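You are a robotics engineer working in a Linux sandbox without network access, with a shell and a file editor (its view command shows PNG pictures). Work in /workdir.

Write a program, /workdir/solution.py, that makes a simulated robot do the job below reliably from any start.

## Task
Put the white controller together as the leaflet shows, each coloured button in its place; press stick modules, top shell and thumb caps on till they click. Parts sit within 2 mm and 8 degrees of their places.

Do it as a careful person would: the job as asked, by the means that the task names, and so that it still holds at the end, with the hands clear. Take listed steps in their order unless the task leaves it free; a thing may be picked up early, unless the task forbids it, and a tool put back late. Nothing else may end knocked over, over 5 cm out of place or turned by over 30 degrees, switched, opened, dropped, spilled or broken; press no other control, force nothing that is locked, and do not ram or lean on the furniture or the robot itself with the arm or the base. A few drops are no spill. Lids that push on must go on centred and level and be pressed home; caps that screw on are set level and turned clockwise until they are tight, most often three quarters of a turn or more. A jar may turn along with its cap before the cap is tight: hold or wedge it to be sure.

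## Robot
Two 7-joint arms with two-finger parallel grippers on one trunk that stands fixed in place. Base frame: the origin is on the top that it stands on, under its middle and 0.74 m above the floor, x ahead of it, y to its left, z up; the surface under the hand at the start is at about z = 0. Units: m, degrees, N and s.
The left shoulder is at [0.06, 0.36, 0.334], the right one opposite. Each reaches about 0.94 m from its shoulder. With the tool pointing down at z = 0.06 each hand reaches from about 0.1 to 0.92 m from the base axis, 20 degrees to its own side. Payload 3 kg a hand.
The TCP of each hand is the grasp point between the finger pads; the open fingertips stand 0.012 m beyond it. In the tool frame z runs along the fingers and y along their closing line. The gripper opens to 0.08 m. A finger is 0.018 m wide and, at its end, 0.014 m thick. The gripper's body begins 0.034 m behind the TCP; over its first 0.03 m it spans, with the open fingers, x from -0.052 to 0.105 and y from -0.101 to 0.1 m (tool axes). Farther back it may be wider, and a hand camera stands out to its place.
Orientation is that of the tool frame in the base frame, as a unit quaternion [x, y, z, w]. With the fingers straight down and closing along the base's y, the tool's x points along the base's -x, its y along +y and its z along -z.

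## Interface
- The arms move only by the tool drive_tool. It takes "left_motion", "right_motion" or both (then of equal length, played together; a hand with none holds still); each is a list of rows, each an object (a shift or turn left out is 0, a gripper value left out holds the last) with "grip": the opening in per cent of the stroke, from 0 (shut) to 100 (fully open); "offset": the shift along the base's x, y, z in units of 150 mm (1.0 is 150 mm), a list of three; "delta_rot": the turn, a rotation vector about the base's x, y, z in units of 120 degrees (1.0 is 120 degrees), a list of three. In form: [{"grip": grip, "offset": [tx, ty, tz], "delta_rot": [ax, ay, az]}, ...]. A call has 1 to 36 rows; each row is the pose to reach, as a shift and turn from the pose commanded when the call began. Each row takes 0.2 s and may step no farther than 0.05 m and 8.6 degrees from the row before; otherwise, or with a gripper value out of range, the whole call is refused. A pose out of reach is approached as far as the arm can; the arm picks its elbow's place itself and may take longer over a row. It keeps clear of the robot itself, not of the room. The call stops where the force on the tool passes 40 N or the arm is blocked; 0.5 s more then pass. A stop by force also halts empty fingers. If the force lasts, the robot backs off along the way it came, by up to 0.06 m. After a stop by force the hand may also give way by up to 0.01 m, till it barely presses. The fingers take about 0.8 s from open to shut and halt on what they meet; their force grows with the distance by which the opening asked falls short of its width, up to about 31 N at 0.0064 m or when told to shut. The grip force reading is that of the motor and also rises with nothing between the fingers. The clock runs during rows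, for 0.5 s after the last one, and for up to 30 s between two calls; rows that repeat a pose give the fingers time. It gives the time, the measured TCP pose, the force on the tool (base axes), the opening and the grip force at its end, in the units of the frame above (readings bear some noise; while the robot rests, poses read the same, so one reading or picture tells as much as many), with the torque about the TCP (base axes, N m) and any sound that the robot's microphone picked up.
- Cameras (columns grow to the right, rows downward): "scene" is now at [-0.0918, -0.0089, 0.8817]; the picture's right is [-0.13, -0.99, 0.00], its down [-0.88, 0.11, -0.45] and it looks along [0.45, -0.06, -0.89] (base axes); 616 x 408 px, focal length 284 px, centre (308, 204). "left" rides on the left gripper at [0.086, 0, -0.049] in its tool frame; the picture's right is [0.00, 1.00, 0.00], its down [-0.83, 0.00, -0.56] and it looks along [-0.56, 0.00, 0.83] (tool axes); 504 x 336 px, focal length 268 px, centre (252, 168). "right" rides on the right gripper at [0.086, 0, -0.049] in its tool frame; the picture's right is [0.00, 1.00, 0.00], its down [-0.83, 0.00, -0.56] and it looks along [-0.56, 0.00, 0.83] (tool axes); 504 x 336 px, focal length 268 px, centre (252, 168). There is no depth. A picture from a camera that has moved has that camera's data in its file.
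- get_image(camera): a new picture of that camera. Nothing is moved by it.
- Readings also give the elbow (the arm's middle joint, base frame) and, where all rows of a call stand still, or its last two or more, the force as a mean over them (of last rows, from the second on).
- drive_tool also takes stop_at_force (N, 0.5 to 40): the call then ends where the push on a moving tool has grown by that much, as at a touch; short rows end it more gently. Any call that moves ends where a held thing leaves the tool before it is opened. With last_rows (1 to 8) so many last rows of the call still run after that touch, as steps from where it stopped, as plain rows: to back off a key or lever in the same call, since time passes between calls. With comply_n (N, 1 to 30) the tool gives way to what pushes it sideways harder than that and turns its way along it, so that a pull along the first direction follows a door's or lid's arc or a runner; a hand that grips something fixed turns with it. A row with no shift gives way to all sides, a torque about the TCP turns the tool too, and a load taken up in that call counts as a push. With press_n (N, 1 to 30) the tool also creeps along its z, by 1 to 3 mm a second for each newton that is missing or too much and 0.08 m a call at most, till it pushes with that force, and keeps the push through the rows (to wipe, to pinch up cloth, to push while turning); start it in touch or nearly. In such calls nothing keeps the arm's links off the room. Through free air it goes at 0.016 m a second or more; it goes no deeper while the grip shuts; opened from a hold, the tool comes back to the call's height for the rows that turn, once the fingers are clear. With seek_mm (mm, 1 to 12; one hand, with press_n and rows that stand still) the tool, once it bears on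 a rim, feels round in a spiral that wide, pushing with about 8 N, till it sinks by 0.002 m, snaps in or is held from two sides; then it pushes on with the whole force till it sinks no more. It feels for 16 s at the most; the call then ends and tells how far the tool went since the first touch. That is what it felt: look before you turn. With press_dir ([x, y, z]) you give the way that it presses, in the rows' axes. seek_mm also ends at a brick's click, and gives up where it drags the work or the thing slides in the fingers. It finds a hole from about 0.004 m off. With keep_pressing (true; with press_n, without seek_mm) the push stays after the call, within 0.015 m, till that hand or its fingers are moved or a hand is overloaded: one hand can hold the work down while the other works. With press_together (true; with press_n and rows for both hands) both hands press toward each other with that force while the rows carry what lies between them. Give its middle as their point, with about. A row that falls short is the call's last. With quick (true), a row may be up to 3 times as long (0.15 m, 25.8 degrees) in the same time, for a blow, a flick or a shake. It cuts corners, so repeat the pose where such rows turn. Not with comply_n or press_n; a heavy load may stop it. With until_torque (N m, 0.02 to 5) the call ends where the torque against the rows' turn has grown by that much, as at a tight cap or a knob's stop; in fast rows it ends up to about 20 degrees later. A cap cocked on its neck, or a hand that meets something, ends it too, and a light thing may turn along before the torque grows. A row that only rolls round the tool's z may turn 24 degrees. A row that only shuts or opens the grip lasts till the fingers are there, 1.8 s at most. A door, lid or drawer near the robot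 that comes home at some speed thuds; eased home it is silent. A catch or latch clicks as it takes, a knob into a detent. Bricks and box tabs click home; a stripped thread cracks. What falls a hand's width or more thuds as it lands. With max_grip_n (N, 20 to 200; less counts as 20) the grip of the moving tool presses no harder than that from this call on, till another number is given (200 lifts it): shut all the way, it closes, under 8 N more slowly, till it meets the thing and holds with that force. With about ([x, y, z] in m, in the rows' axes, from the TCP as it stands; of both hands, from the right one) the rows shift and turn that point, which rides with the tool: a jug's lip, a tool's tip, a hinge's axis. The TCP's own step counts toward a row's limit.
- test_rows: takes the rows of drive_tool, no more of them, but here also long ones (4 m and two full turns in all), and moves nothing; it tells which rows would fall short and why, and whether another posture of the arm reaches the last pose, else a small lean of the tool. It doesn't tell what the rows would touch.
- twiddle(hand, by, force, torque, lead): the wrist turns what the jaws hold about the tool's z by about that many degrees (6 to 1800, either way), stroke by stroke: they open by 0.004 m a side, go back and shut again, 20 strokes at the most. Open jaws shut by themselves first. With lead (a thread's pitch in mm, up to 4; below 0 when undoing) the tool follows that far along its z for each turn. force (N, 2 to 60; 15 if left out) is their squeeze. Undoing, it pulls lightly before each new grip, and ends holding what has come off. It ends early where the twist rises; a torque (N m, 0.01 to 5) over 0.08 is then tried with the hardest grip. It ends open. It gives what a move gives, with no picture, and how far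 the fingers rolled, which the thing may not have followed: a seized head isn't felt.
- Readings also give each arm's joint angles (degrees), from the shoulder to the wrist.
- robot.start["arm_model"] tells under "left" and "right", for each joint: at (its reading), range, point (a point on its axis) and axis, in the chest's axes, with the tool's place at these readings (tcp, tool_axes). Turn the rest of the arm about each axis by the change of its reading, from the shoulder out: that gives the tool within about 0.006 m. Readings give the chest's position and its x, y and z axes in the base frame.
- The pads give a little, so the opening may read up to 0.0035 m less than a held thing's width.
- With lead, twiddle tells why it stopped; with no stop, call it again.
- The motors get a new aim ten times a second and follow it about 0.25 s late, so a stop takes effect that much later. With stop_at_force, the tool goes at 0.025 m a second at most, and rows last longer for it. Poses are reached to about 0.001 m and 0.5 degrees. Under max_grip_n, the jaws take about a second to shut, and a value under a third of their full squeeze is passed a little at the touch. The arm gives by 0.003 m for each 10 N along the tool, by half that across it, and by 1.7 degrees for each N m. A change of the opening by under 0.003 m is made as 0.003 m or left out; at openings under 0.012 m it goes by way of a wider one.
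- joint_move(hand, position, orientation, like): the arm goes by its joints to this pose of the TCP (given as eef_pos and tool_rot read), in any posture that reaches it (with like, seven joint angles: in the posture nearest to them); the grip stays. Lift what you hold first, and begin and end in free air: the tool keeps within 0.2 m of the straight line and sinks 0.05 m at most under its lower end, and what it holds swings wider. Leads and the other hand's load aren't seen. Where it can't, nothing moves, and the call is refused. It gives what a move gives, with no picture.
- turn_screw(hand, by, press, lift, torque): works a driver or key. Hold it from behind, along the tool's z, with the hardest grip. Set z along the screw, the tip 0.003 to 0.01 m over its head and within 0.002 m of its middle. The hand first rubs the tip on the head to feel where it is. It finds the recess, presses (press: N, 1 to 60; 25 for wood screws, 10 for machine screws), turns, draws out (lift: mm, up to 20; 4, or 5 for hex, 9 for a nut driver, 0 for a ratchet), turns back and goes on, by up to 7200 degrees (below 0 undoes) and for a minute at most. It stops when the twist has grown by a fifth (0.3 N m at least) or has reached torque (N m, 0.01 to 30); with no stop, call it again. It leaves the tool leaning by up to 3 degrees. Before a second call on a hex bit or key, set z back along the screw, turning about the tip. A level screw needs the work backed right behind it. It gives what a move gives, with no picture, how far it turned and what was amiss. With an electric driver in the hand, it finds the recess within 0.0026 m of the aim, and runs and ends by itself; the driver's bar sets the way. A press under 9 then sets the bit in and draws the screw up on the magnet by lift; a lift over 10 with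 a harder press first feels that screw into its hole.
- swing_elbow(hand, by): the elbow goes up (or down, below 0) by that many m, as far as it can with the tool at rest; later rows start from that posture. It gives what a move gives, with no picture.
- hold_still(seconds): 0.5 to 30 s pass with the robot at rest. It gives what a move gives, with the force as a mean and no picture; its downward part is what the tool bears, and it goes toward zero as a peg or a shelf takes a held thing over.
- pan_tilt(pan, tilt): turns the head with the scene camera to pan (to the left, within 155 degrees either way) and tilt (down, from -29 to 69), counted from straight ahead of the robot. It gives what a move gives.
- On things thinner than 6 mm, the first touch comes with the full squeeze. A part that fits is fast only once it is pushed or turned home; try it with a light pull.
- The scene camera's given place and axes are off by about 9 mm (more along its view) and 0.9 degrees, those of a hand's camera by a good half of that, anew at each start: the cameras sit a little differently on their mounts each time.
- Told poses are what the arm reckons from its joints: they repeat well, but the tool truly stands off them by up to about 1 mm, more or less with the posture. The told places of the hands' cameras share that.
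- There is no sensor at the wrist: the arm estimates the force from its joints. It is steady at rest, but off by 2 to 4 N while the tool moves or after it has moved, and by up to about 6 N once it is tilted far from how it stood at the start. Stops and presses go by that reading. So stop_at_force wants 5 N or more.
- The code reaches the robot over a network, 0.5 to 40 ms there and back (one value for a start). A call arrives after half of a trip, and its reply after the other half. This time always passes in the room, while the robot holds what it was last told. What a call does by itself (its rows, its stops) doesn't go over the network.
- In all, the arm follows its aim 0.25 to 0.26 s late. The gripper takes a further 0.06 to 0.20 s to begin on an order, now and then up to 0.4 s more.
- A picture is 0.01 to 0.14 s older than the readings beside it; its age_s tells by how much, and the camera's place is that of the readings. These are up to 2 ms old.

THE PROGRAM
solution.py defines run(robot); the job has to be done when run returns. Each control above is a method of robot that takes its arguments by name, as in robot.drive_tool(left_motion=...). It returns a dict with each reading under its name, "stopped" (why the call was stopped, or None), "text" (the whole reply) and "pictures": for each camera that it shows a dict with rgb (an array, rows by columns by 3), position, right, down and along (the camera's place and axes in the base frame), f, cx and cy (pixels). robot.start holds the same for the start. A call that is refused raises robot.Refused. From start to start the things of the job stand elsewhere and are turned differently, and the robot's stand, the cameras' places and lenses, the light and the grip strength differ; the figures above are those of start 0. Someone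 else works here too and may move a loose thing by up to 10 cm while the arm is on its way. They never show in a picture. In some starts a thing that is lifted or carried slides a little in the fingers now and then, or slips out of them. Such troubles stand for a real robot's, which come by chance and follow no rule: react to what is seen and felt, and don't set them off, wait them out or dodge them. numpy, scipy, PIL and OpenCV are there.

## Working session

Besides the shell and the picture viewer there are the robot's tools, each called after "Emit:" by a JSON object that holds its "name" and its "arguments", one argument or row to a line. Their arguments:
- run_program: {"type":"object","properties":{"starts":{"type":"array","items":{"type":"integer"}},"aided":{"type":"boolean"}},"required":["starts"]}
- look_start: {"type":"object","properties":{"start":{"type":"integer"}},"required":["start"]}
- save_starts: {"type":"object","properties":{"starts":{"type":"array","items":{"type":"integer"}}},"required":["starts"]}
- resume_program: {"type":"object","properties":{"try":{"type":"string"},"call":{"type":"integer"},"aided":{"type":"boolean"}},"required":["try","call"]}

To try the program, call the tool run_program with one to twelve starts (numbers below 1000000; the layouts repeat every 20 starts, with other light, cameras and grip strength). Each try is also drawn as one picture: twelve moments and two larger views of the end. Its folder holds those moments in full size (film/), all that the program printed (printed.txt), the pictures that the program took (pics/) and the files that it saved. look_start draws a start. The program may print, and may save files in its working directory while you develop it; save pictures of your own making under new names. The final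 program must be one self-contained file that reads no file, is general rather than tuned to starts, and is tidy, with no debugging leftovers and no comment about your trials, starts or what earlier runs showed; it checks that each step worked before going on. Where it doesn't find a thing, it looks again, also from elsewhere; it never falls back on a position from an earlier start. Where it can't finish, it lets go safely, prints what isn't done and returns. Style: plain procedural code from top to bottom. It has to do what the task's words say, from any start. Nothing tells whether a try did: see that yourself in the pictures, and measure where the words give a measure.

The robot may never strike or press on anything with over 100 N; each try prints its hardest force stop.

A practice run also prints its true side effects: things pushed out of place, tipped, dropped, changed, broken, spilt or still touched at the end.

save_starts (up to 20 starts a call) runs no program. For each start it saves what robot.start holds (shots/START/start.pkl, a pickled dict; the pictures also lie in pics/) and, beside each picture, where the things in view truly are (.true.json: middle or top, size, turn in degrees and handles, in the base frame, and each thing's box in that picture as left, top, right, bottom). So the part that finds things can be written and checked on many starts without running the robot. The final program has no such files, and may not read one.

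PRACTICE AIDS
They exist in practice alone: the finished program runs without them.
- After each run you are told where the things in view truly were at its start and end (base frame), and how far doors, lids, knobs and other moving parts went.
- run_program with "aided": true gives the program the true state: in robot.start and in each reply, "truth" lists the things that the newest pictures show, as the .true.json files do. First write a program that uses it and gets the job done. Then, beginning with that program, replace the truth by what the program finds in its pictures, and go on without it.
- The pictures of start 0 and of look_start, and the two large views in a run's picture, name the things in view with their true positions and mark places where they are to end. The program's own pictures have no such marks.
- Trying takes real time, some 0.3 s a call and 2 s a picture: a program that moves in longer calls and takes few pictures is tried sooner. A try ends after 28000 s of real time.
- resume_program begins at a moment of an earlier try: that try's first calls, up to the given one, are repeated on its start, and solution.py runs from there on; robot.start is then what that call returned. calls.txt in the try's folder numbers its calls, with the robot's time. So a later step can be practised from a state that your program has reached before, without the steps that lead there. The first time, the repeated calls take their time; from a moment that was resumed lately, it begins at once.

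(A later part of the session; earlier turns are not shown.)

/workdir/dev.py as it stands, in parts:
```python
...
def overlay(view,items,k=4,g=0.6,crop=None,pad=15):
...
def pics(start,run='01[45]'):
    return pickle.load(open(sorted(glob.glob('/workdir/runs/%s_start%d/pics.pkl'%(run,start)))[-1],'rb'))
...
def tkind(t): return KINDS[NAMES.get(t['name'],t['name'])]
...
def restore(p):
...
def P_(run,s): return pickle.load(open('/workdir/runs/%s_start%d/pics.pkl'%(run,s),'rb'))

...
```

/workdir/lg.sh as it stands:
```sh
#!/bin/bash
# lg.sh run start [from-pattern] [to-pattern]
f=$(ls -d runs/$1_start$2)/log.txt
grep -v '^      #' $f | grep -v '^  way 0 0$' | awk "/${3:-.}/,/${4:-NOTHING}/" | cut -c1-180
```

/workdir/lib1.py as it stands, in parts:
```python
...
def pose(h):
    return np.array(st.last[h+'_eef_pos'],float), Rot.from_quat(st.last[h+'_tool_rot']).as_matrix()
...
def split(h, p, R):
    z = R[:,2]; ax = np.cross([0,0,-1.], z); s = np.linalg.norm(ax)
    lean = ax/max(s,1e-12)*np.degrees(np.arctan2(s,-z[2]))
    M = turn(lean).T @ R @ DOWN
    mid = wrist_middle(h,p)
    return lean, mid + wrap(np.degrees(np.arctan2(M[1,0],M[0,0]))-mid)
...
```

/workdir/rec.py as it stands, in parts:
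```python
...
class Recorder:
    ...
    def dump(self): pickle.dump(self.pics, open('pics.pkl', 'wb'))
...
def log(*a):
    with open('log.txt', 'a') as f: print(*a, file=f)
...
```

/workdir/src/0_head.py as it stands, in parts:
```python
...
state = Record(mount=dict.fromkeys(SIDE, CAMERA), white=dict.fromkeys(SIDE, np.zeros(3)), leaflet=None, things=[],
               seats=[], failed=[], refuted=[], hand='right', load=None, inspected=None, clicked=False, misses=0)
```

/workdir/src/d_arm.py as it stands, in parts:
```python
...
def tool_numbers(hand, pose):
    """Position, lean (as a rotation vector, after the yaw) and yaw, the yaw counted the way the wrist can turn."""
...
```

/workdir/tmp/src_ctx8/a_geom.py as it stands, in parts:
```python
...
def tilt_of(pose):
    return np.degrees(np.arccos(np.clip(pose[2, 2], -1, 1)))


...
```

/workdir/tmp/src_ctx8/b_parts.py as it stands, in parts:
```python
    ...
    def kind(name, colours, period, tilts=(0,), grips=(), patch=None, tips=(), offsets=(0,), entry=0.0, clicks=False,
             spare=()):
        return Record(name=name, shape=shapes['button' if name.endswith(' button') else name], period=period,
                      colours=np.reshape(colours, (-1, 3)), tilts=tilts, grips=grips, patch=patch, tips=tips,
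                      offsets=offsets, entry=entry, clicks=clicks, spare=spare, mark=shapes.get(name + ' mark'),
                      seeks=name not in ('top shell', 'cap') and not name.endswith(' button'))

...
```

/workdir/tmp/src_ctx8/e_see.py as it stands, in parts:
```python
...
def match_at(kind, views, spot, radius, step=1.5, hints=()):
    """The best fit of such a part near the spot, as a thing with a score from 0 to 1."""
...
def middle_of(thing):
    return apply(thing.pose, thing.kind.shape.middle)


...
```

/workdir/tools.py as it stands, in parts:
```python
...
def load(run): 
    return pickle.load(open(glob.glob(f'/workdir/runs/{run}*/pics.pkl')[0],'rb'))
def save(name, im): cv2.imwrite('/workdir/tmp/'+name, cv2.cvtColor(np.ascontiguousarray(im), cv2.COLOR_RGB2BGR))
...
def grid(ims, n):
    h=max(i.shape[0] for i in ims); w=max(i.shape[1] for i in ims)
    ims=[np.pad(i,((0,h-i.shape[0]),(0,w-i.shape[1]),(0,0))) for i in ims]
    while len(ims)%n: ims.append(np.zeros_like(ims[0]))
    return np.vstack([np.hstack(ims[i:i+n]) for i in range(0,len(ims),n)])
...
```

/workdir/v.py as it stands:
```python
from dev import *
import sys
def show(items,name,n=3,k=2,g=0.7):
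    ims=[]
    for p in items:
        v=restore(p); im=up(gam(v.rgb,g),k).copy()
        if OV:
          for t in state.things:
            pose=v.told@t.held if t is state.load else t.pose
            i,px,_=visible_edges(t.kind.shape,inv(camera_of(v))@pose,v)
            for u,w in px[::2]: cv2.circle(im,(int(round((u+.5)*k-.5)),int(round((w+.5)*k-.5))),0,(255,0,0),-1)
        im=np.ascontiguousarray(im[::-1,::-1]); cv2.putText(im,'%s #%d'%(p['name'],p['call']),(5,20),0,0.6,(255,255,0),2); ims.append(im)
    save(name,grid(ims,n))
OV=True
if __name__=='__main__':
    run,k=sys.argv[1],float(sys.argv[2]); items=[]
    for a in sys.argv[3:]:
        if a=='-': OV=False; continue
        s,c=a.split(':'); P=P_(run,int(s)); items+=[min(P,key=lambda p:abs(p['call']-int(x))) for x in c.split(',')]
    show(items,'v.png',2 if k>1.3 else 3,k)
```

```bash
cd /workdir; python drops.py 029 36 35 18 23 | cut -c1-400; ./lg.sh 029 36 "STEP module" | grep -v "^  way\|  found \(cap\|top\|.*button\|direction\)" | head -70
```

```text
029_start18
   board 40 28 #176: LOST S(t34 0.09) S(t34 0.34) S(t34 0.50) noplan S(t33 0.54) noplan DRAG#241 noplan DRAG#276 noplan DRAG#311 noplan DRAG#346 seen(t0 0.41) take#390 check OK
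   direction pad 25 20 #503: LOST S(t76 0.38) noplan S(t147 0.28) S(t154 0.28) S(t120 0.33) seen(t0 0.75) take#577 put seen(t91 0.09) S(t155 0.36) noplan S(t147 0.27) S(t65 0.30) S(t122 0.31) seen(t91 0.08) S(t66 0.36) seen(t80 0.35) noplan DRAG#690 S(t150 0.31) noplan DRAG#729 S(t154 0.30) seen(t101 0.17) S(t78 0.36) noplan S(t155 0.29) S(t155 0.34) S(t110 0.49) noplan DRAG#835 S(t68 0.35) seen(t
029_start23
   motor 12 12 #103: LOST S(t0 0.58) seen(t0 0.55) take#146 put S(t24 0.29) S(t19 0.37) S(t18 0.24) seen(t0 0.59) take#197 check OK
   motor 25 20 #226: LOST S(t29 0.20) S(t18 0.20) S(t122 0.25) seen(t88 0.53) take#277 put S(t119 0.19) S(t73 0.18) S(t122 0.25) seen(t0 0.23) S(t124 0.36) noplan S(t121 0.19) S(t23 0.25) S(t123 0.28) seen(t87 0.12) S(t124 0.38) noplan DRAG#423 S(t123 0.19) S(t70 0.23) S(t123 0.27) seen(t92 0.17) S(t123 0.37) noplan DRAG#495 S(t64 0.22) S(t91 0.22) S(t121 0.22) noplan S(t124 0.37) noplan DRAG#563 
029_start35
   motor 25 20 #106: LOST S(t0 0.60) seen(t0 0.62) take#149 put seen(t0 0.65) take#202 check OK
   motor 0 0 #232: LOST S(t2 0.58) liesin check OK
   board 40 28 #287: LOST S(t15 0.66) seen(t15 0.48) take#336 put seen(t0 0.53) take#388 LOST seen(t0 0.36) take#438 check OK
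   module 25 20 #508: LOST S(t116 0.40) noplan S(t34 0.34) noplan DRAG#573 S(t114 0.39) noplan DRAG#610 S(t93 0.39) noplan DRAG#645 S(t116 0.39) noplan DRAG#682 S(t114 0.30) S(t87 0.39) seen(t17 0.21) S(t58 0.36) seen(t88 0.15) S(t114 0.37) noplan DRAG#798 S(t92 0.39) noplan DRAG#833 S(t116 0.39) noplan DRAG#870 S(t93 0.39) STUCK
029_start36
   motor 0 0 #105: LOST S(t2 0.56) liesin check seen(t0 0.59) take#152 put S(t25 0.24) S(t30 0.30) S(t41 0.20) seen(t0 0.56) take#201 check OK
   module 25 20 #314: LOST seen(t0 0.63) take#357 OK

STEP module t=553
  plan module right direct [315.34 -99.44  25.19   0.     0.     0.    90.07] 26
  seen module [312.49 -99.97  18.19] moved [-2.86 -0.53  0.  ] tilt 0.0 yaw -1 score 0.66
  plan module right direct [ 312.53 -100.     25.19    0.      0.      0.     88.51] 26
  taken 0.57 [-0.19 -0.03  0.03] gap 14.8
  DROP module 25 20
  LOST
  assembly 0.59 [ 0.6  -0.21  0.36] 0.40
  assembly 0.71 [0.08 0.03 0.02] 0.49
  carrier board 0.66 [ 0.11 -0.2  -0.13] 0.25
  found module [286.46  56.13  15.58] tilt 89 score 0.56
  found module [ 313.16 -149.63   18.19] tilt 0 score 0.52
  in place motor 0.63 0.86 [ 0.08 -0.06  0.16] 1.0
  in place motor 0.64 0.83 [ 0.08 -0.4   0.26] 1.3
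  in place board 0.66 1.00 [ 0.06 -0.1  -0.11] 0.2
  plan module left direct [ 313.16 -149.63   25.19    0.      0.      0.   -179.8 ] 26
  seen module [ 313.15 -150.05   18.19] moved [-0.01 -0.42  0.  ] tilt 0.0 yaw 0 score 0.63
  plan module left direct [ 313.17 -150.04   25.19    0.      0.      0.   -179.55] 26
  taken 0.61 [-0.12  0.14  0.01] gap 14.8
  assembly 0.67 [0.02 0.05 0.06] 0.24
  carrier board 0.61 [ 0.07 -0.2  -0.12] -0.07
  held 0.58 [ 0.13  0.   -0.01] [ 0.03  0.09 -0.18]
STEP module t=666
  NO PLAN
  assembly 0.61 [ 0.47 -0.4   0.09] -0.42
  assembly 0.63 [-0.6   0.1  -0.08] -0.71
  carrier board 0.60 [-0.26  0.81 -0.22] -1.09
  stray module [285.95  57.98  14.9 ] tilt 92 score 0.44
  found module [285.95  57.98  14.9 ] tilt 92 score 0.44
  in place motor 0.58 0.82 [-0.09  0.58  0.26] 2.1
  in place motor 0.58 0.87 [-0.9  -0.02  0.23] 1.9
  NO PLAN
  DRAG [285.95  57.98  36.69   0.     0.     0.   180.  ] [-26.63  -8.65]
  assembly 0.62 [ 0.21 -0.01 -0.3 ] 0.50
  assembly 0.70 [ 0.25 -0.03  0.13] 0.23
  carrier board 0.64 [ 0.06  0.37 -0.02] -0.17
  found module [286.29  56.12  15.3 ] tilt 89 score 0.68
  in place motor 0.64 0.85 [ 0.13 -0.17  0.33] 0.8
  in place motor 0.64 0.83 [ 0.19 -0.1   0.3 ] 0.7
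  NO PLAN
  DRAG [ 286.29   56.12   35.6     0.      0.      0.   -180.  ] [-26.63  -8.65]
  assembly 0.60 [ 0.12 -0.07 -0.28] 0.12
  assembly 0.62 [-0.48  0.22  0.13] -0.77
  carrier board 0.61 [-0.24  0.27 -0.07] -0.49
  stray module [287.86  57.28  14.67] tilt 93 score 0.41
  found module [287.86  57.28  14.67] tilt 93 score 0.41
  in place motor 0.58 0.80 [0.09 0.48 0.41] 2.1
  in place motor 0.57 0.86 [-0.81  0.05  0.39] 2.1
  NO PLAN
  DRAG [287.86  57.28  35.59   0.     0.     0.   180.  ] [-26.63  -8.65]
  assembly 0.57 [ 0.48 -0.03  0.33] 0.48
  assembly 0.70 [-0.   -0.12 -0.05] 0.21
  carrier board 0.63 [-0.01  0.01 -0.16] 0.31
  stray module [351.37  37.81  20.47] tilt 93 score 0.33
  found module [351.37  37.81  20.47] tilt 93 score 0.33
  NO PLAN
  DRAG [ 351.37   37.81   43.56    0.      0.      0.   -180.  ] [28.  0.]
  assembly 0.58 [ 0.65 -0.24  0.13] 0.12
  assembly 0.64 [-0.46  0.01 -0.12] -0.42
  carrier board 0.61 [ 0.39 -0.29 -0.19] 0.07
  stray module [358.28  29.96  15.63] tilt 117 score 0.35
  found module [358.28  29.96  15.63] tilt 117 score 0.35
  NO PLAN
  DRAG [358.28  29.96  40.57   0.     0.     0.   180.  ] [28.  0.]
  assembly 0.62 [ 0.28  0.09 -0.19] 0.66
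  assembly 0.69 [0.2  0.14 0.09] 0.26
  carrier board 0.64 [ 0.4   0.12 -0.02] 0.32
  found module [287.04  56.33  14.99] tilt 89 score 0.60
  in place motor 0.63 0.85 [0.24 0.06 0.29] 1.0
  in place motor 0.64 0.84 [ 0.53 -0.03  0.32] 1.0
```

```bash
cd /workdir; python - <<'EOF'
from dev import *
P=P_('029',36); print([(p['call'],p['name']) for p in P if 395<p['call']<470])
P=P_('029',35); print([(p['call'],p['name']) for p in P if 505<p['call']<575])
P=P_('029',18); print([(p['call'],p['name']) for p in P if 500<p['call']<660])
EOF
python v.py 029 1.25 36:416,420,424 35:536,540,544 18:531,535,539 -
```

```text
[(397, 'close'), (401, 'close'), (409, 'survey'), (413, 'survey'), (417, 'survey'), (424, 'survey'), (428, 'survey'), (432, 'close'), (434, 'close'), (436, 'close'), (444, 'survey'), (448, 'survey'), (455, 'survey'), (459, 'survey'), (463, 'survey'), (467, 'close'), (469, 'close')]
[(506, 'grasp'), (516, 'survey'), (520, 'survey'), (527, 'survey'), (531, 'survey'), (535, 'survey'), (539, 'close'), (541, 'close'), (543, 'close'), (547, 'survey'), (551, 'survey'), (555, 'survey'), (562, 'survey'), (566, 'survey'), (570, 'close'), (572, 'close'), (574, 'close')]
[(501, 'grasp'), (511, 'survey'), (515, 'survey'), (522, 'survey'), (526, 'survey'), (530, 'survey'), (534, 'close'), (536, 'close'), (538, 'close'), (542, 'survey'), (546, 'survey'), (550, 'survey'), (557, 'survey'), (561, 'survey'), (565, 'close'), (567, 'close'), (569, 'close'), (571, 'pick'), (573, 'pick'), (578, 'grasp'), (582, 'put'), (588, 'pick'), (590, 'pick'), (594, 'survey'), (598, 'survey'), (605, 'survey'), (609, 'survey'), (613, 'survey'), (617, 'close'), (619, 'close'), (621, 'close'), (625, 'survey'), (629, 'survey'), (633, 'survey'), (640, 'survey'), (644, 'survey'), (648, 'close'), (650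, 'close'), (652, 'close'), (654, 'pick'), (656, 'pick')]
```

View /workdir/tmp/v.png

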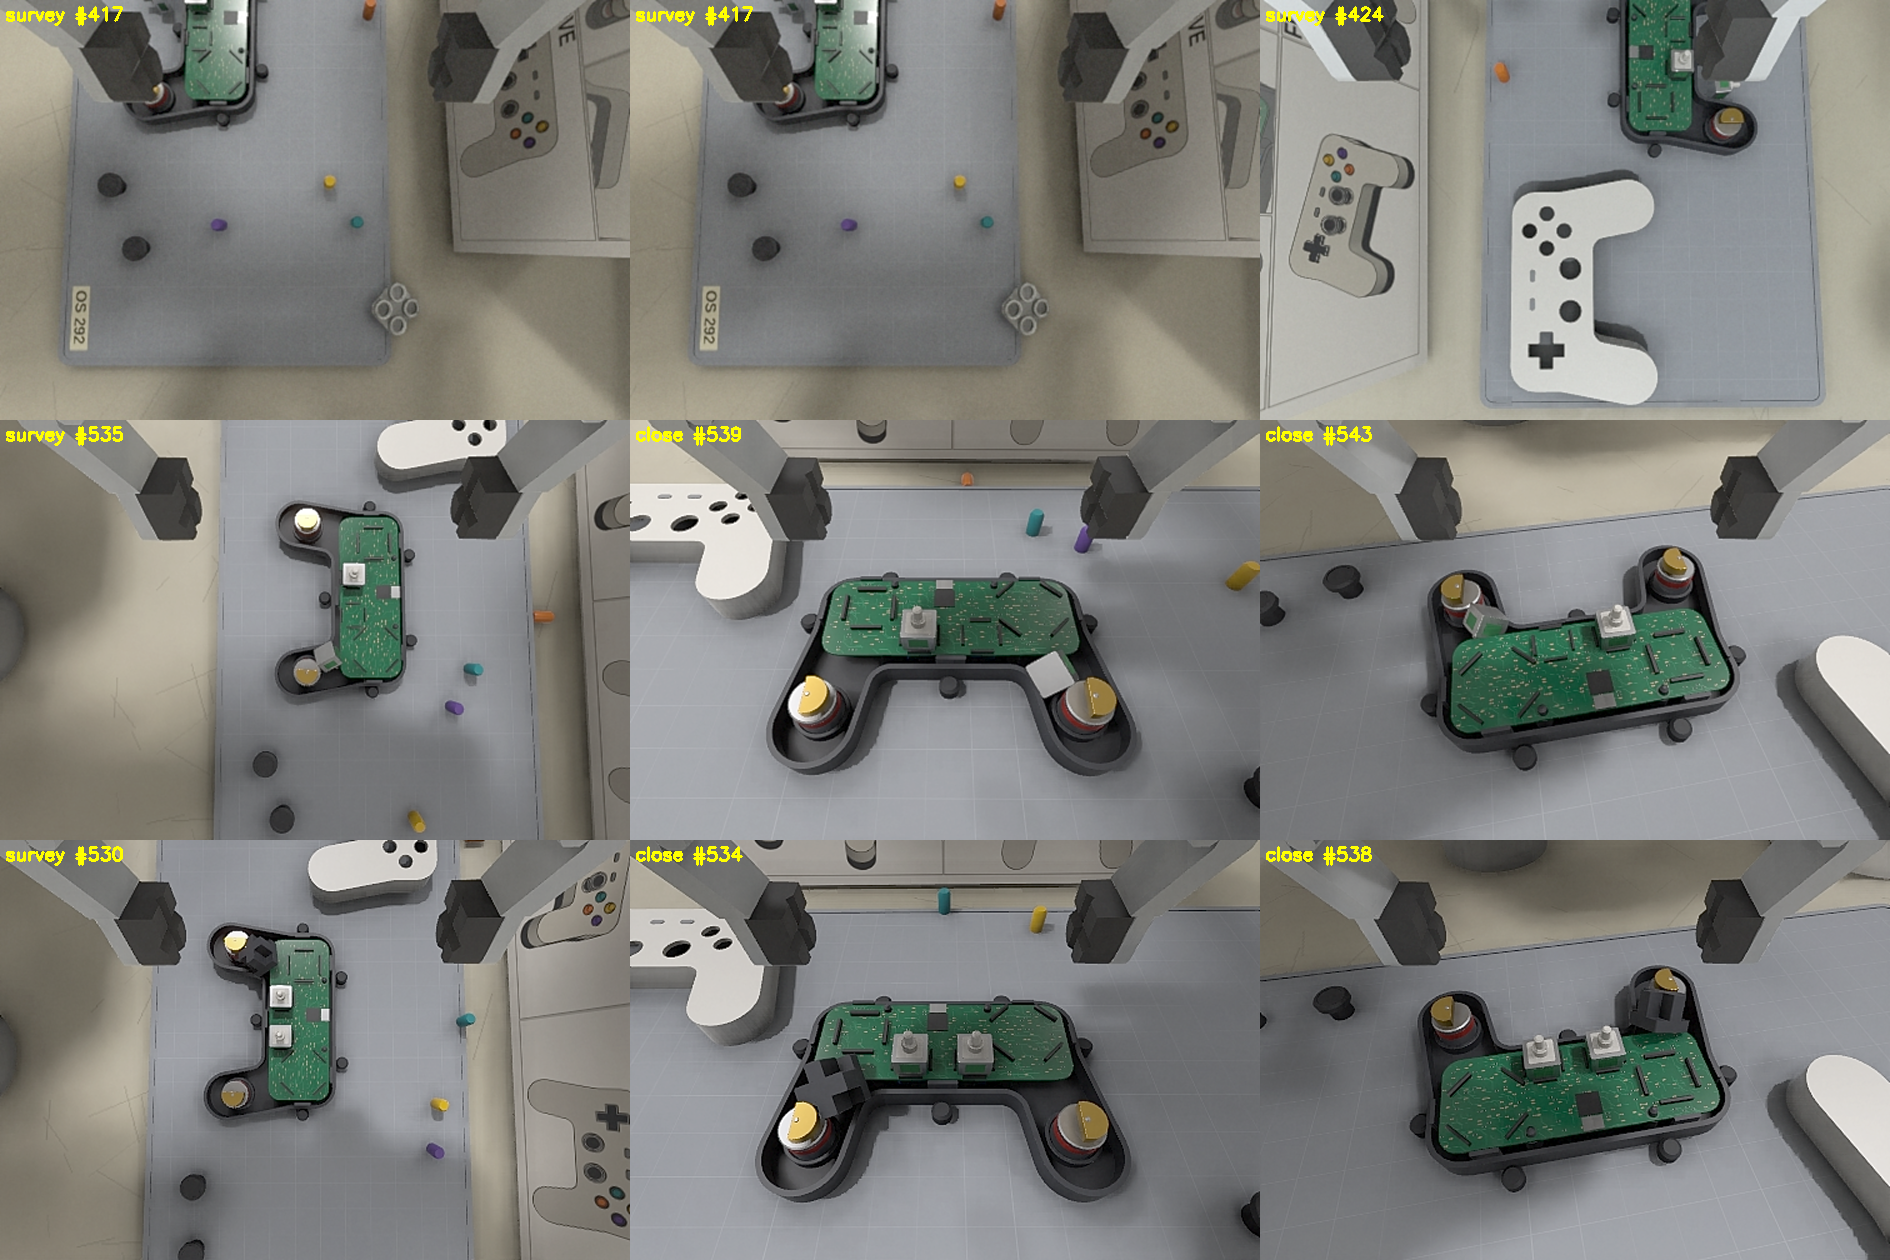

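```bash
cd /workdir; python - <<'EOF'
import glob,re
n=0
for f in sorted(glob.glob('runs/02[0-9]_start*/log.txt')):
    L=open(f).read().splitlines(); n+=1; drop=False; out=[]
    step=''
    for i,l in enumerate(L):
        if l.startswith('STEP'): step=l[5:].split(' t=')[0]
        if l.startswith('  DROP'): drop=True
        if l.startswith('  LOST'):
            if not drop:
                calls=[x for x in L[max(0,i-9):i] if x.startswith('      #')]
                c=[re.sub(r'\s+',' ',re.sub(r'err.*gap ([\d.]+) \[[^\]]*\]',r'g\1',x)).replace("'stopped': 'stopped in r'",'STOP')[:60] for x in calls[-2:]]
                out.append('%s LOST %s'%(step,c))
            drop=False
        if l.startswith('  SLID'): out.append(step+re.sub(r'\s+',' ',l))
    if out: print(f[5:-8],len(L)); [print('    ',o) for o in out[:8]]
print(n)
EOF
```

```text
024_start17 1242
     motor SLID 0.68 [ 0.73 -0.26 1.46] [ 0.89 -0.1 0.58]
025_start20 961
     motor SLID 0.58 [-0.95 -0.09 3.87] [ 0.55 0.71 -1.07]
     module SLID 0.72 [0.71 0.01 0.96] [ 0.18 -0.15 -0.52]
     cap LOST [' #627 r drive [310.5 135.8 34.9] g13.3 ', ' #628 r drive [310.6 135.1 70. ] g10.5 {STOP}']
025_start24 765
     motor SLID 0.48 [-2.89 0.11 -0.22] [0.01 3.96 0.16]
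025_start25 869
     orange button SLID 0.58 [ 1. -0.13 3.13] [ 0.16 2.8 -0. ]
     cap SLID 0.50 [-4.07 -1.37 2.57] [ 0.2 0.45 -0. ]
025_start26 841
     module LOST [' #230 l drive [ 342.9 -111.3 35.2] g14.8 ', ' #231 l drive [322.7 -58.6 69.3] g0.0 {STOP}']
     direction pad SLID 0.49 [-0.23 -0.08 2.52] [ 0.29 -0.06 0.03]
025_start30 707
     motor SLID 0.76 [-1.95 0.06 2.19] [ 0.01 -0.15 0.25]
     purple button SLID 0.66 [-1.48 -0.17 2.83] [ 0.07 3.25 -0. ]
025_start38 994
     direction pad SLID 0.64 [-0.5 0.08 3.07] [-0.22 -0.08 -0.07]
     teal button SLID 0.85 [-1.66 -0.05 3.75] [-0. 0.66 -0. ]
     teal button SLID 0.96 [-0.89 -0.06 2.64] [-0.05 0.57 0. ]
025_start39 793
     teal button SLID 0.80 [-0.36 -0.02 0.1 ] [ 0.01 -9.03 -0.01]
028_start0 971
     motor LOST [' #145 r drive [398.9 -95.7 39.9] g18.5 ', ' #146 r drive [269.4 -47.2 85.7] g12.6 {STOP}']
     top shell SLID 0.80 [ 0.1 -0.03 3.15] [0.13 0.09 0.34]
028_start13 1575
     motor SLID 0.68 [-1.29 0.01 4.09] [ 0.06 -0. 0.2 ]
     motor SLID 0.53 [1.19 0.3 2.15] [ 0.22 -4.12 0.32]
     cap SLID 0.70 [-1.86 0.96 1.35] [ 0.5 0.69 -0.02]
028_start14 1159
     board LOST [' #354 r drive [273.2 229.9 28.3] g45.2 ', ' #355 r drive [276.7 221.8 57. ] g38.8 {STOP}']
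     board LOST [' #406 r drive [272.4 233.3 29. ] g45.2 ', ' #407 r drive [318. 132.8 71.2] g38.4 {STOP}']
028_start15 1269
     motor SLID 0.73 [ 0.18 -0.17 1.56] [0.26 1.32 0.16]
     motor LOST [' #428 r drive [436.7 69. 40.3] g18.5 ', ' #429 r drive [307.2 22.5 77.5] g12.2 {STOP}']
     motor SLID 0.41 [-5.13 0.07 -0.23] [ -0.03 -16.69 0.02]
     motor SLID 0.38 [3.5 0.96 3.22] [-1.18 13.85 0.13]
028_start17 1643
     board LOST [' #153 r drive [338.2 49.6 78. ] g38.8 ', ' #155 r drive [338. 10.4 50.4] g38.8 ']
     board LOST [' #245 r drive [269.7 150.6 32.4] g45.2 ', ' #246 r drive [278.5 142. 58.7] g38.4 {STOP}']
     button pad LOST [' #694 l drive [ 397.2 -129.3 32. ] g38.1 ', ' #695 l drive [343.7 -52.9 79.8] g31.3 {STOP}']
     purple button SLID 0.70 [ 1.41 -0.49 0.63] [-0.37 3.67 0. ]
029_start1 1162
     cap SLID 0.59 [ 0.17 -1.12 -0.34] [-0.07 -0.69 0.12]
029_start10 2014
     motor SLID 0.86 [-2.05 0.06 2.34] [-0.02 0.58 0.08]
     motor SLID 0.69 [-0.41 0.64 5.22] [-2.1 -3.09 0.23]
     board SLID 0.51 [1.51 0.1 1.44] [-4.21 1.02 0.42]
     board LOST [' #395 r drive [277.2 229. 28.4] g45.2 ', ' #396 r drive [283.1 216.2 56.9] g38.4 {STOP}']
     module SLID 0.75 [ 3.81 -0.01 -0.01] [-0.15 3.35 0.14]
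     cap SLID 0.70 [-1.33 -0.94 1.25] [-0.55 0.65 -0.03]
029_start19 1049
     teal button SLID 0.86 [ 3.34 0.07 -1.89] [-0.04 -3.96 0.03]
029_start35 1303
     board LOST [' #390 r drive [275.9 228.6 28.4] g45.1 ', ' #391 r drive [284.5 210.7 58.4] g37.8 {STOP}']
029_start36 1114
     motor SLID 0.61 [-1.26 0.33 2.39] [-0.04 1.01 0.04]
029_start7 1361
     teal button LOST [' #619 r drive [ 382.6 -130.7 35.9] g8.4 ', ' #620 r drive [ 382.3 -130. 71.4] g0.0 {STOP}']
     top shell LOST [' #838 l drive [338.1 -10.4 85.8] g49.6 ', ' #840 l drive [337.7 30. 58.4] g49.6 ']
029_start9 1596
     motor LOST [' #234 l drive [410.9 102.6 40.3] g18.7 ', ' #235 l drive [322.7 63.2 76.9] g12.1 {STOP}']
     motor LOST [' #357 r drive [ 454.1 -123.8 40.3] g18.7 ', " #358 r drive [371.5 -89.1 130.1] g11.9 {STOP, 'heard': 'thu"]
     top shell SLID 0.40 [ 1.03 -0.63 6.26] [ 3.32 1.85 -0.3 ]
     top shell SLID 0.73 [ 0.04 -0.06 2.63] [ 0.19 -0.09 0.18]
46
```

```bash
cd /workdir; ./lg.sh 029 23 "DROP motor 25" | grep -v "^  way\|  found \(cap\|top\|.*button\|direction\|module\|board\)\|assembly" | head -40 | cut -c1-150; python - <<'EOF'
from dev import *
P=P_('029',23); print([(p['call'],p['name']) for p in P if 255<p['call']<380])
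for p in P:
    if 255<p['call']<380 and p['name'] in('pick','grasp','put'): print(p['call'],[(np.round(1000*np.array(t['centre'])).tolist(),t['tilt'],t['yaw']) for t in p['truth'] if 'motor' in t['name']])
EOF
```

```text
  DROP motor 25 20
  LOST
  stray motor [368.7  122.23  23.15] tilt 29 score 0.20
  stray motor [365.47  17.13  48.29] tilt 18 score 0.20
  stray motor [275.22 -35.35  62.05] tilt 122 score 0.25
  found motor [248.77 -24.61  18.01] tilt 89 score 0.44
  in place motor 0.62 0.82 [-0.01  0.17 -0.38] 0.8
  plan motor right move [245.69 -24.2   25.43   0.    51.     0.   172.33] 30
  swing refused
  plan motor right move [239.75 -23.4   24.03  -0.   -32.     0.    -7.67] 30
  swing refused
  seen motor [252.9  -25.05  17.28] moved [ 4.13 -0.44 -0.73] tilt 88.6 yaw -13 score 0.53
  plan motor right move [252.03 -24.81  23.24   0.    39.     0.   -15.26] 30
  taken 0.50 [-1.91  0.05 -0.04] gap 18.8
  put down [ 402.54 -190.66   22.89    0.    -32.      0.    180.  ] tilt 17.634463681798714
  held 0.46 [-0.02 -0.05 -0.01] [ 0.   -0.01 -0.05]
  stray motor [371.17 120.94  36.23] tilt 119 score 0.19
  stray motor [353.22 102.65  64.64] tilt 73 score 0.18
  stray motor [276.91 -35.61  62.26] tilt 122 score 0.25
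  found motor [ 402.15 -192.65   19.04] tilt 0 score 0.31
  in place motor 0.62 0.85 [-0.04  0.17 -0.4 ] 0.6
  plan motor left direct [ 402.15 -192.65   30.14    0.      0.      0.   -177.16] 30
  seen motor [ 401.26 -192.69   19.04] moved [-0.89 -0.04  0.  ] tilt 0.0 yaw -172 score 0.23
  stray motor [279.94  97.23  14.3 ] tilt 124 score 0.36
  found motor [279.94  97.23  14.3 ] tilt 124 score 0.36
  NO PLAN
  stray motor [373.51 122.94  33.86] tilt 121 score 0.19
  stray motor [384.28   8.11   7.88] tilt 23 score 0.25
  stray motor [277.77 -36.41  62.8 ] tilt 123 score 0.28
  found motor [ 230.32 -187.78   17.42] tilt 89 score 0.34
  in place motor 0.61 0.82 [-0.07  0.04 -0.42] 0.4
  plan motor left move [ 231.38 -188.07   23.41   -0.    -32.      0.   -195.53] 30
  seen motor [ 234.77 -192.03   17.59] moved [ 4.45 -4.25  0.16] tilt 87.8 yaw 166 score 0.12
  stray motor [280.37  97.11  14.69] tilt 124 score 0.38
  found motor [280.37  97.11  14.69] tilt 124 score 0.38
  NO PLAN
  DRAG [278.1  101.57  41.62   0.     0.     0.   120.  ] [-12.71  24.95]
  stray motor [375.76 123.92  33.43] tilt 123 score 0.19
  stray motor [352.24 103.34  64.95] tilt 70 score 0.23
  stray motor [275.95 -35.02  61.43] tilt 123 score 0.27
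[(257, 'close'), (259, 'close'), (261, 'close'), (270, 'pick'), (272, 'pick'), (278, 'grasp'), (282, 'put'), (290, 'survey'), (294, 'survey'), (298, 'survey'), (305, 'survey'), (309, 'survey'), (313, 'close'), (315, 'close'), (317, 'close'), (319, 'pick'), (321, 'pick'), (325, 'survey'), (329, 'survey'), (336, 'survey'), (340, 'survey'), (344, 'survey'), (348, 'close'), (350, 'close'), (354, 'close'), (358, 'survey'), (362, 'survey'), (366, 'survey'), (373, 'survey'), (377, 'survey')]
270 [([290.0, 88.0, 22.0], 0, -90.0), ([249.0, -25.0, 17.0], 90, -104.0)]
272 [([290.0, 88.0, 22.0], 0, -90.0), ([249.0, -25.0, 17.0], 90, -104.0)]
278 [([290.0, 88.0, 22.0], 0, -90.0), ([249.0, -25.0, 17.0], 90, -105.0)]
282 [([290.0, 88.0, 22.0], 0, -90.0), ([398.0, -191.0, 29.0], 161, 101.0)]
319 [([402.0, -191.0, 19.0], 180, 101.0)]
321 [([402.0, -191.0, 19.0], 180, 101.0)]
```

```bash
cd /workdir; python v.py 029 1.25 23:270,272,278,282,319,321
```

```text
(no output)
```

View /workdir/tmp/v.png

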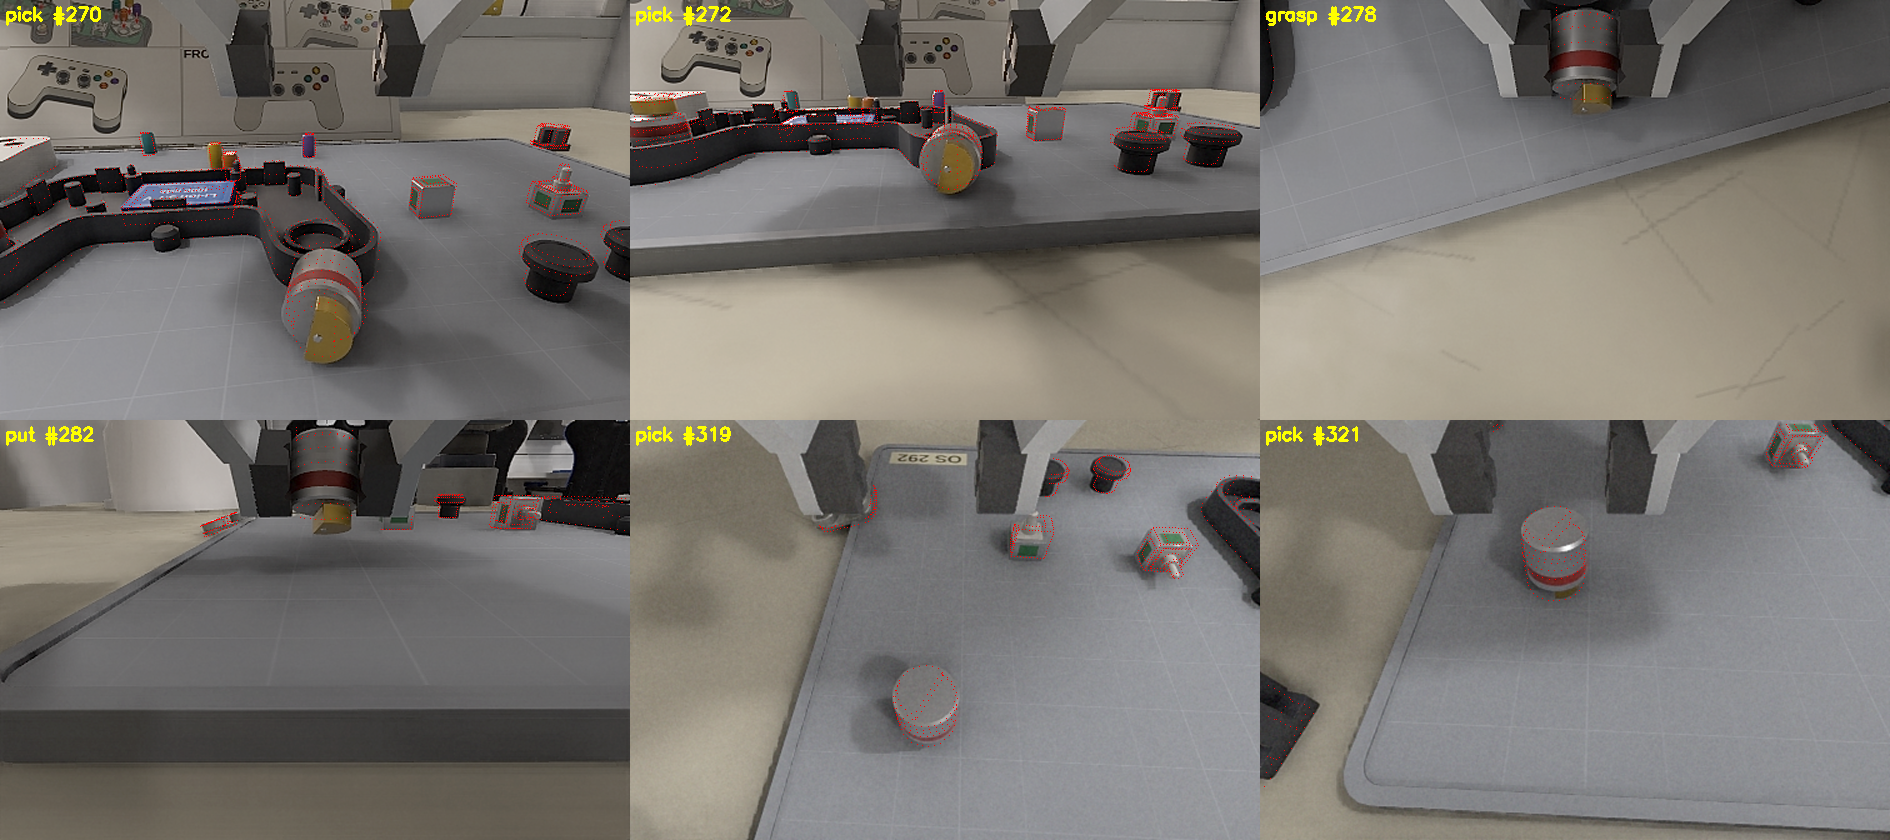

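```bash
cd /workdir; cat > t33.py <<'EOF'
# all pick view pairs of lying parts: end-for-end check against truth
from dev import *
import sys, os
def pairs():
    if os.path.exists('tmp/lying.pkl'): return pickle.load(open('tmp/lying.pkl','rb'))
    out=[]
    for f in sorted(glob.glob('runs/02[1-9]_start*/pics.pkl')):
        P=pickle.load(open(f,'rb'))
        for a,b in zip(P,P[1:]):
            if a['name']=='pick'==b['name'] and b['call']-a['call']==2 and b.get('truth') and 'things' in b:
                tcp=1000*np.array(b['read'][b['cam']+'_eef_pos'])
                T=min(b['truth'],key=lambda t:norm(1000*np.array(t['centre'][:2])-tcp[:2]))
                if norm(1000*np.array(T['centre'][:2])-tcp[:2])<30 and 'tray' not in T['name'] and 'lower' not in T['name']:
                    out.append((f[5:-9],a,b,T))
    pickle.dump(out,open('tmp/lying.pkl','wb')); return out
if __name__=='__main__':
    R=pairs(); print(len(R))
    from collections import Counter
    print(Counter((r[3]['name'],round(r[3]['tilt']/45)*45) for r in R))
    print(R[0][3])
EOF
python t33.py
```

```text
782
Counter({('rumble motor', 0): 113, ('stick module', 0): 78, ('thumb cap', 0): 77, ('controller board', 0): 62, ('controller battery', 0): 61, ('direction pad', 0): 44, ('button pad', 0): 43, ('stick module', 90): 39, ('purple button', 0): 37, ('orange button', 0): 36, ('teal button', 0): 35, ('top shell', 0): 35, ('yellow button', 0): 32, ('rumble motor', 90): 26, ('teal button', 90): 12, ('orange button', 90): 11, ('direction pad', 45): 7, ('controller board', 45): 7, ('yellow button', 90): 6, ('purple button', 90): 5, ('direction pad', 90): 5, ('thumb cap', 90): 4, ('button pad', 45): 2, ('controller battery', 135): 1, ('controller battery', 180): 1, ('rumble motor', 180): 1, ('teal button',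 135): 1, ('direction pad', 180): 1})
{'name': 'controller battery', 'centre': [0.454, -0.05, 0.011], 'size': [0.046, 0.03, 0.008], 'yaw': -166.0, 'tilt': 0, 'foot_top_z': [0.007, 0.015]}
```

```bash
cd /workdir; cat > t34.py <<'EOF'
from t33 import *
import dev, multiprocessing as mp
R=[r for r in pairs() if 60<r[3]['tilt']<120 and any(w in r[3]['name'] for w in sys.argv[1].split(','))]
def one(i):
    run,a,b,T=R[i]; va=restore(a); vb=restore(b); kind=tkind(T); c=1000*np.array(T['centre'])
    mine=[t for t in state.things if t.kind is kind and not t.seated]
    t=min(mine,key=lambda t:norm(middle_of(t)-c)); t0=time.time()
    s=match_at(kind,[va,vb],middle_of(t),12,1.0,[t.pose])
    fl=max([o.score for o in state.tries if o.pose[:3,2]@s.pose[:3,2]<-0.5],default=0)
    im=overlay(vb,[(kind.shape,s.pose)],3,crop=70); im2=overlay(va,[(kind.shape,s.pose)],3,crop=70)
    tile=np.zeros((210,420,3),np.uint8); tile[:im.shape[0],:im.shape[1]]=im; tile[:im2.shape[0],210:210+im2.shape[1]]=im2
    cv2.putText(tile,'%d %.2f/%.2f'%(i,s.score,fl),(3,16),0,0.55,(255,255,0),2)
    return '%d %s #%d lean %.0f %s %.2f/%.2f t%.0f %.1fs'%(i,run,b['call'],tool_numbers(b['cam'],vb.told)[4],kind.name,s.score,fl,tilt_of(s.pose),time.time()-t0),tile,s.score,fl,s.pose
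with mp.Pool(2) as pool: O=pool.map(one,range(len(R)))
O.sort(key=lambda o:-o[3]/max(o[2],.01))
for o in O[:12]: print(o[0])
save('v.png',grid([o[1] for o in O[:16]],4))
EOF
export OMP_NUM_THREADS=1 OPENBLAS_NUM_THREADS=1; time python t34.py motor
```

```text
3 025_start24 #173 lean -0 motor 0.17/0.16 t89 0.8s
1 025_start24 #132 lean 51 motor 0.49/0.45 t91 0.7s
22 029_start23 #272 lean -32 motor 0.53/0.47 t89 0.8s
14 028_start4 #143 lean 51 motor 0.51/0.39 t93 0.7s
21 029_start22 #586 lean 51 motor 0.52/0.40 t93 0.7s
16 028_start6 #138 lean 51 motor 0.47/0.36 t92 0.7s
11 028_start16 #218 lean 26 motor 0.54/0.40 t92 2.4s
12 028_start16 #234 lean -22 motor 0.56/0.42 t90 0.8s
4 025_start24 #202 lean -22 motor 0.61/0.43 t89 0.7s
8 025_start30 #136 lean 51 motor 0.51/0.35 t91 0.7s
24 029_start36 #241 lean 51 motor 0.49/0.33 t93 0.7s
10 028_start13 #293 lean -32 motor 0.50/0.32 t89 0.7s
real	0m13.623s
user	0m23.751s
sys	0m0.613s
```

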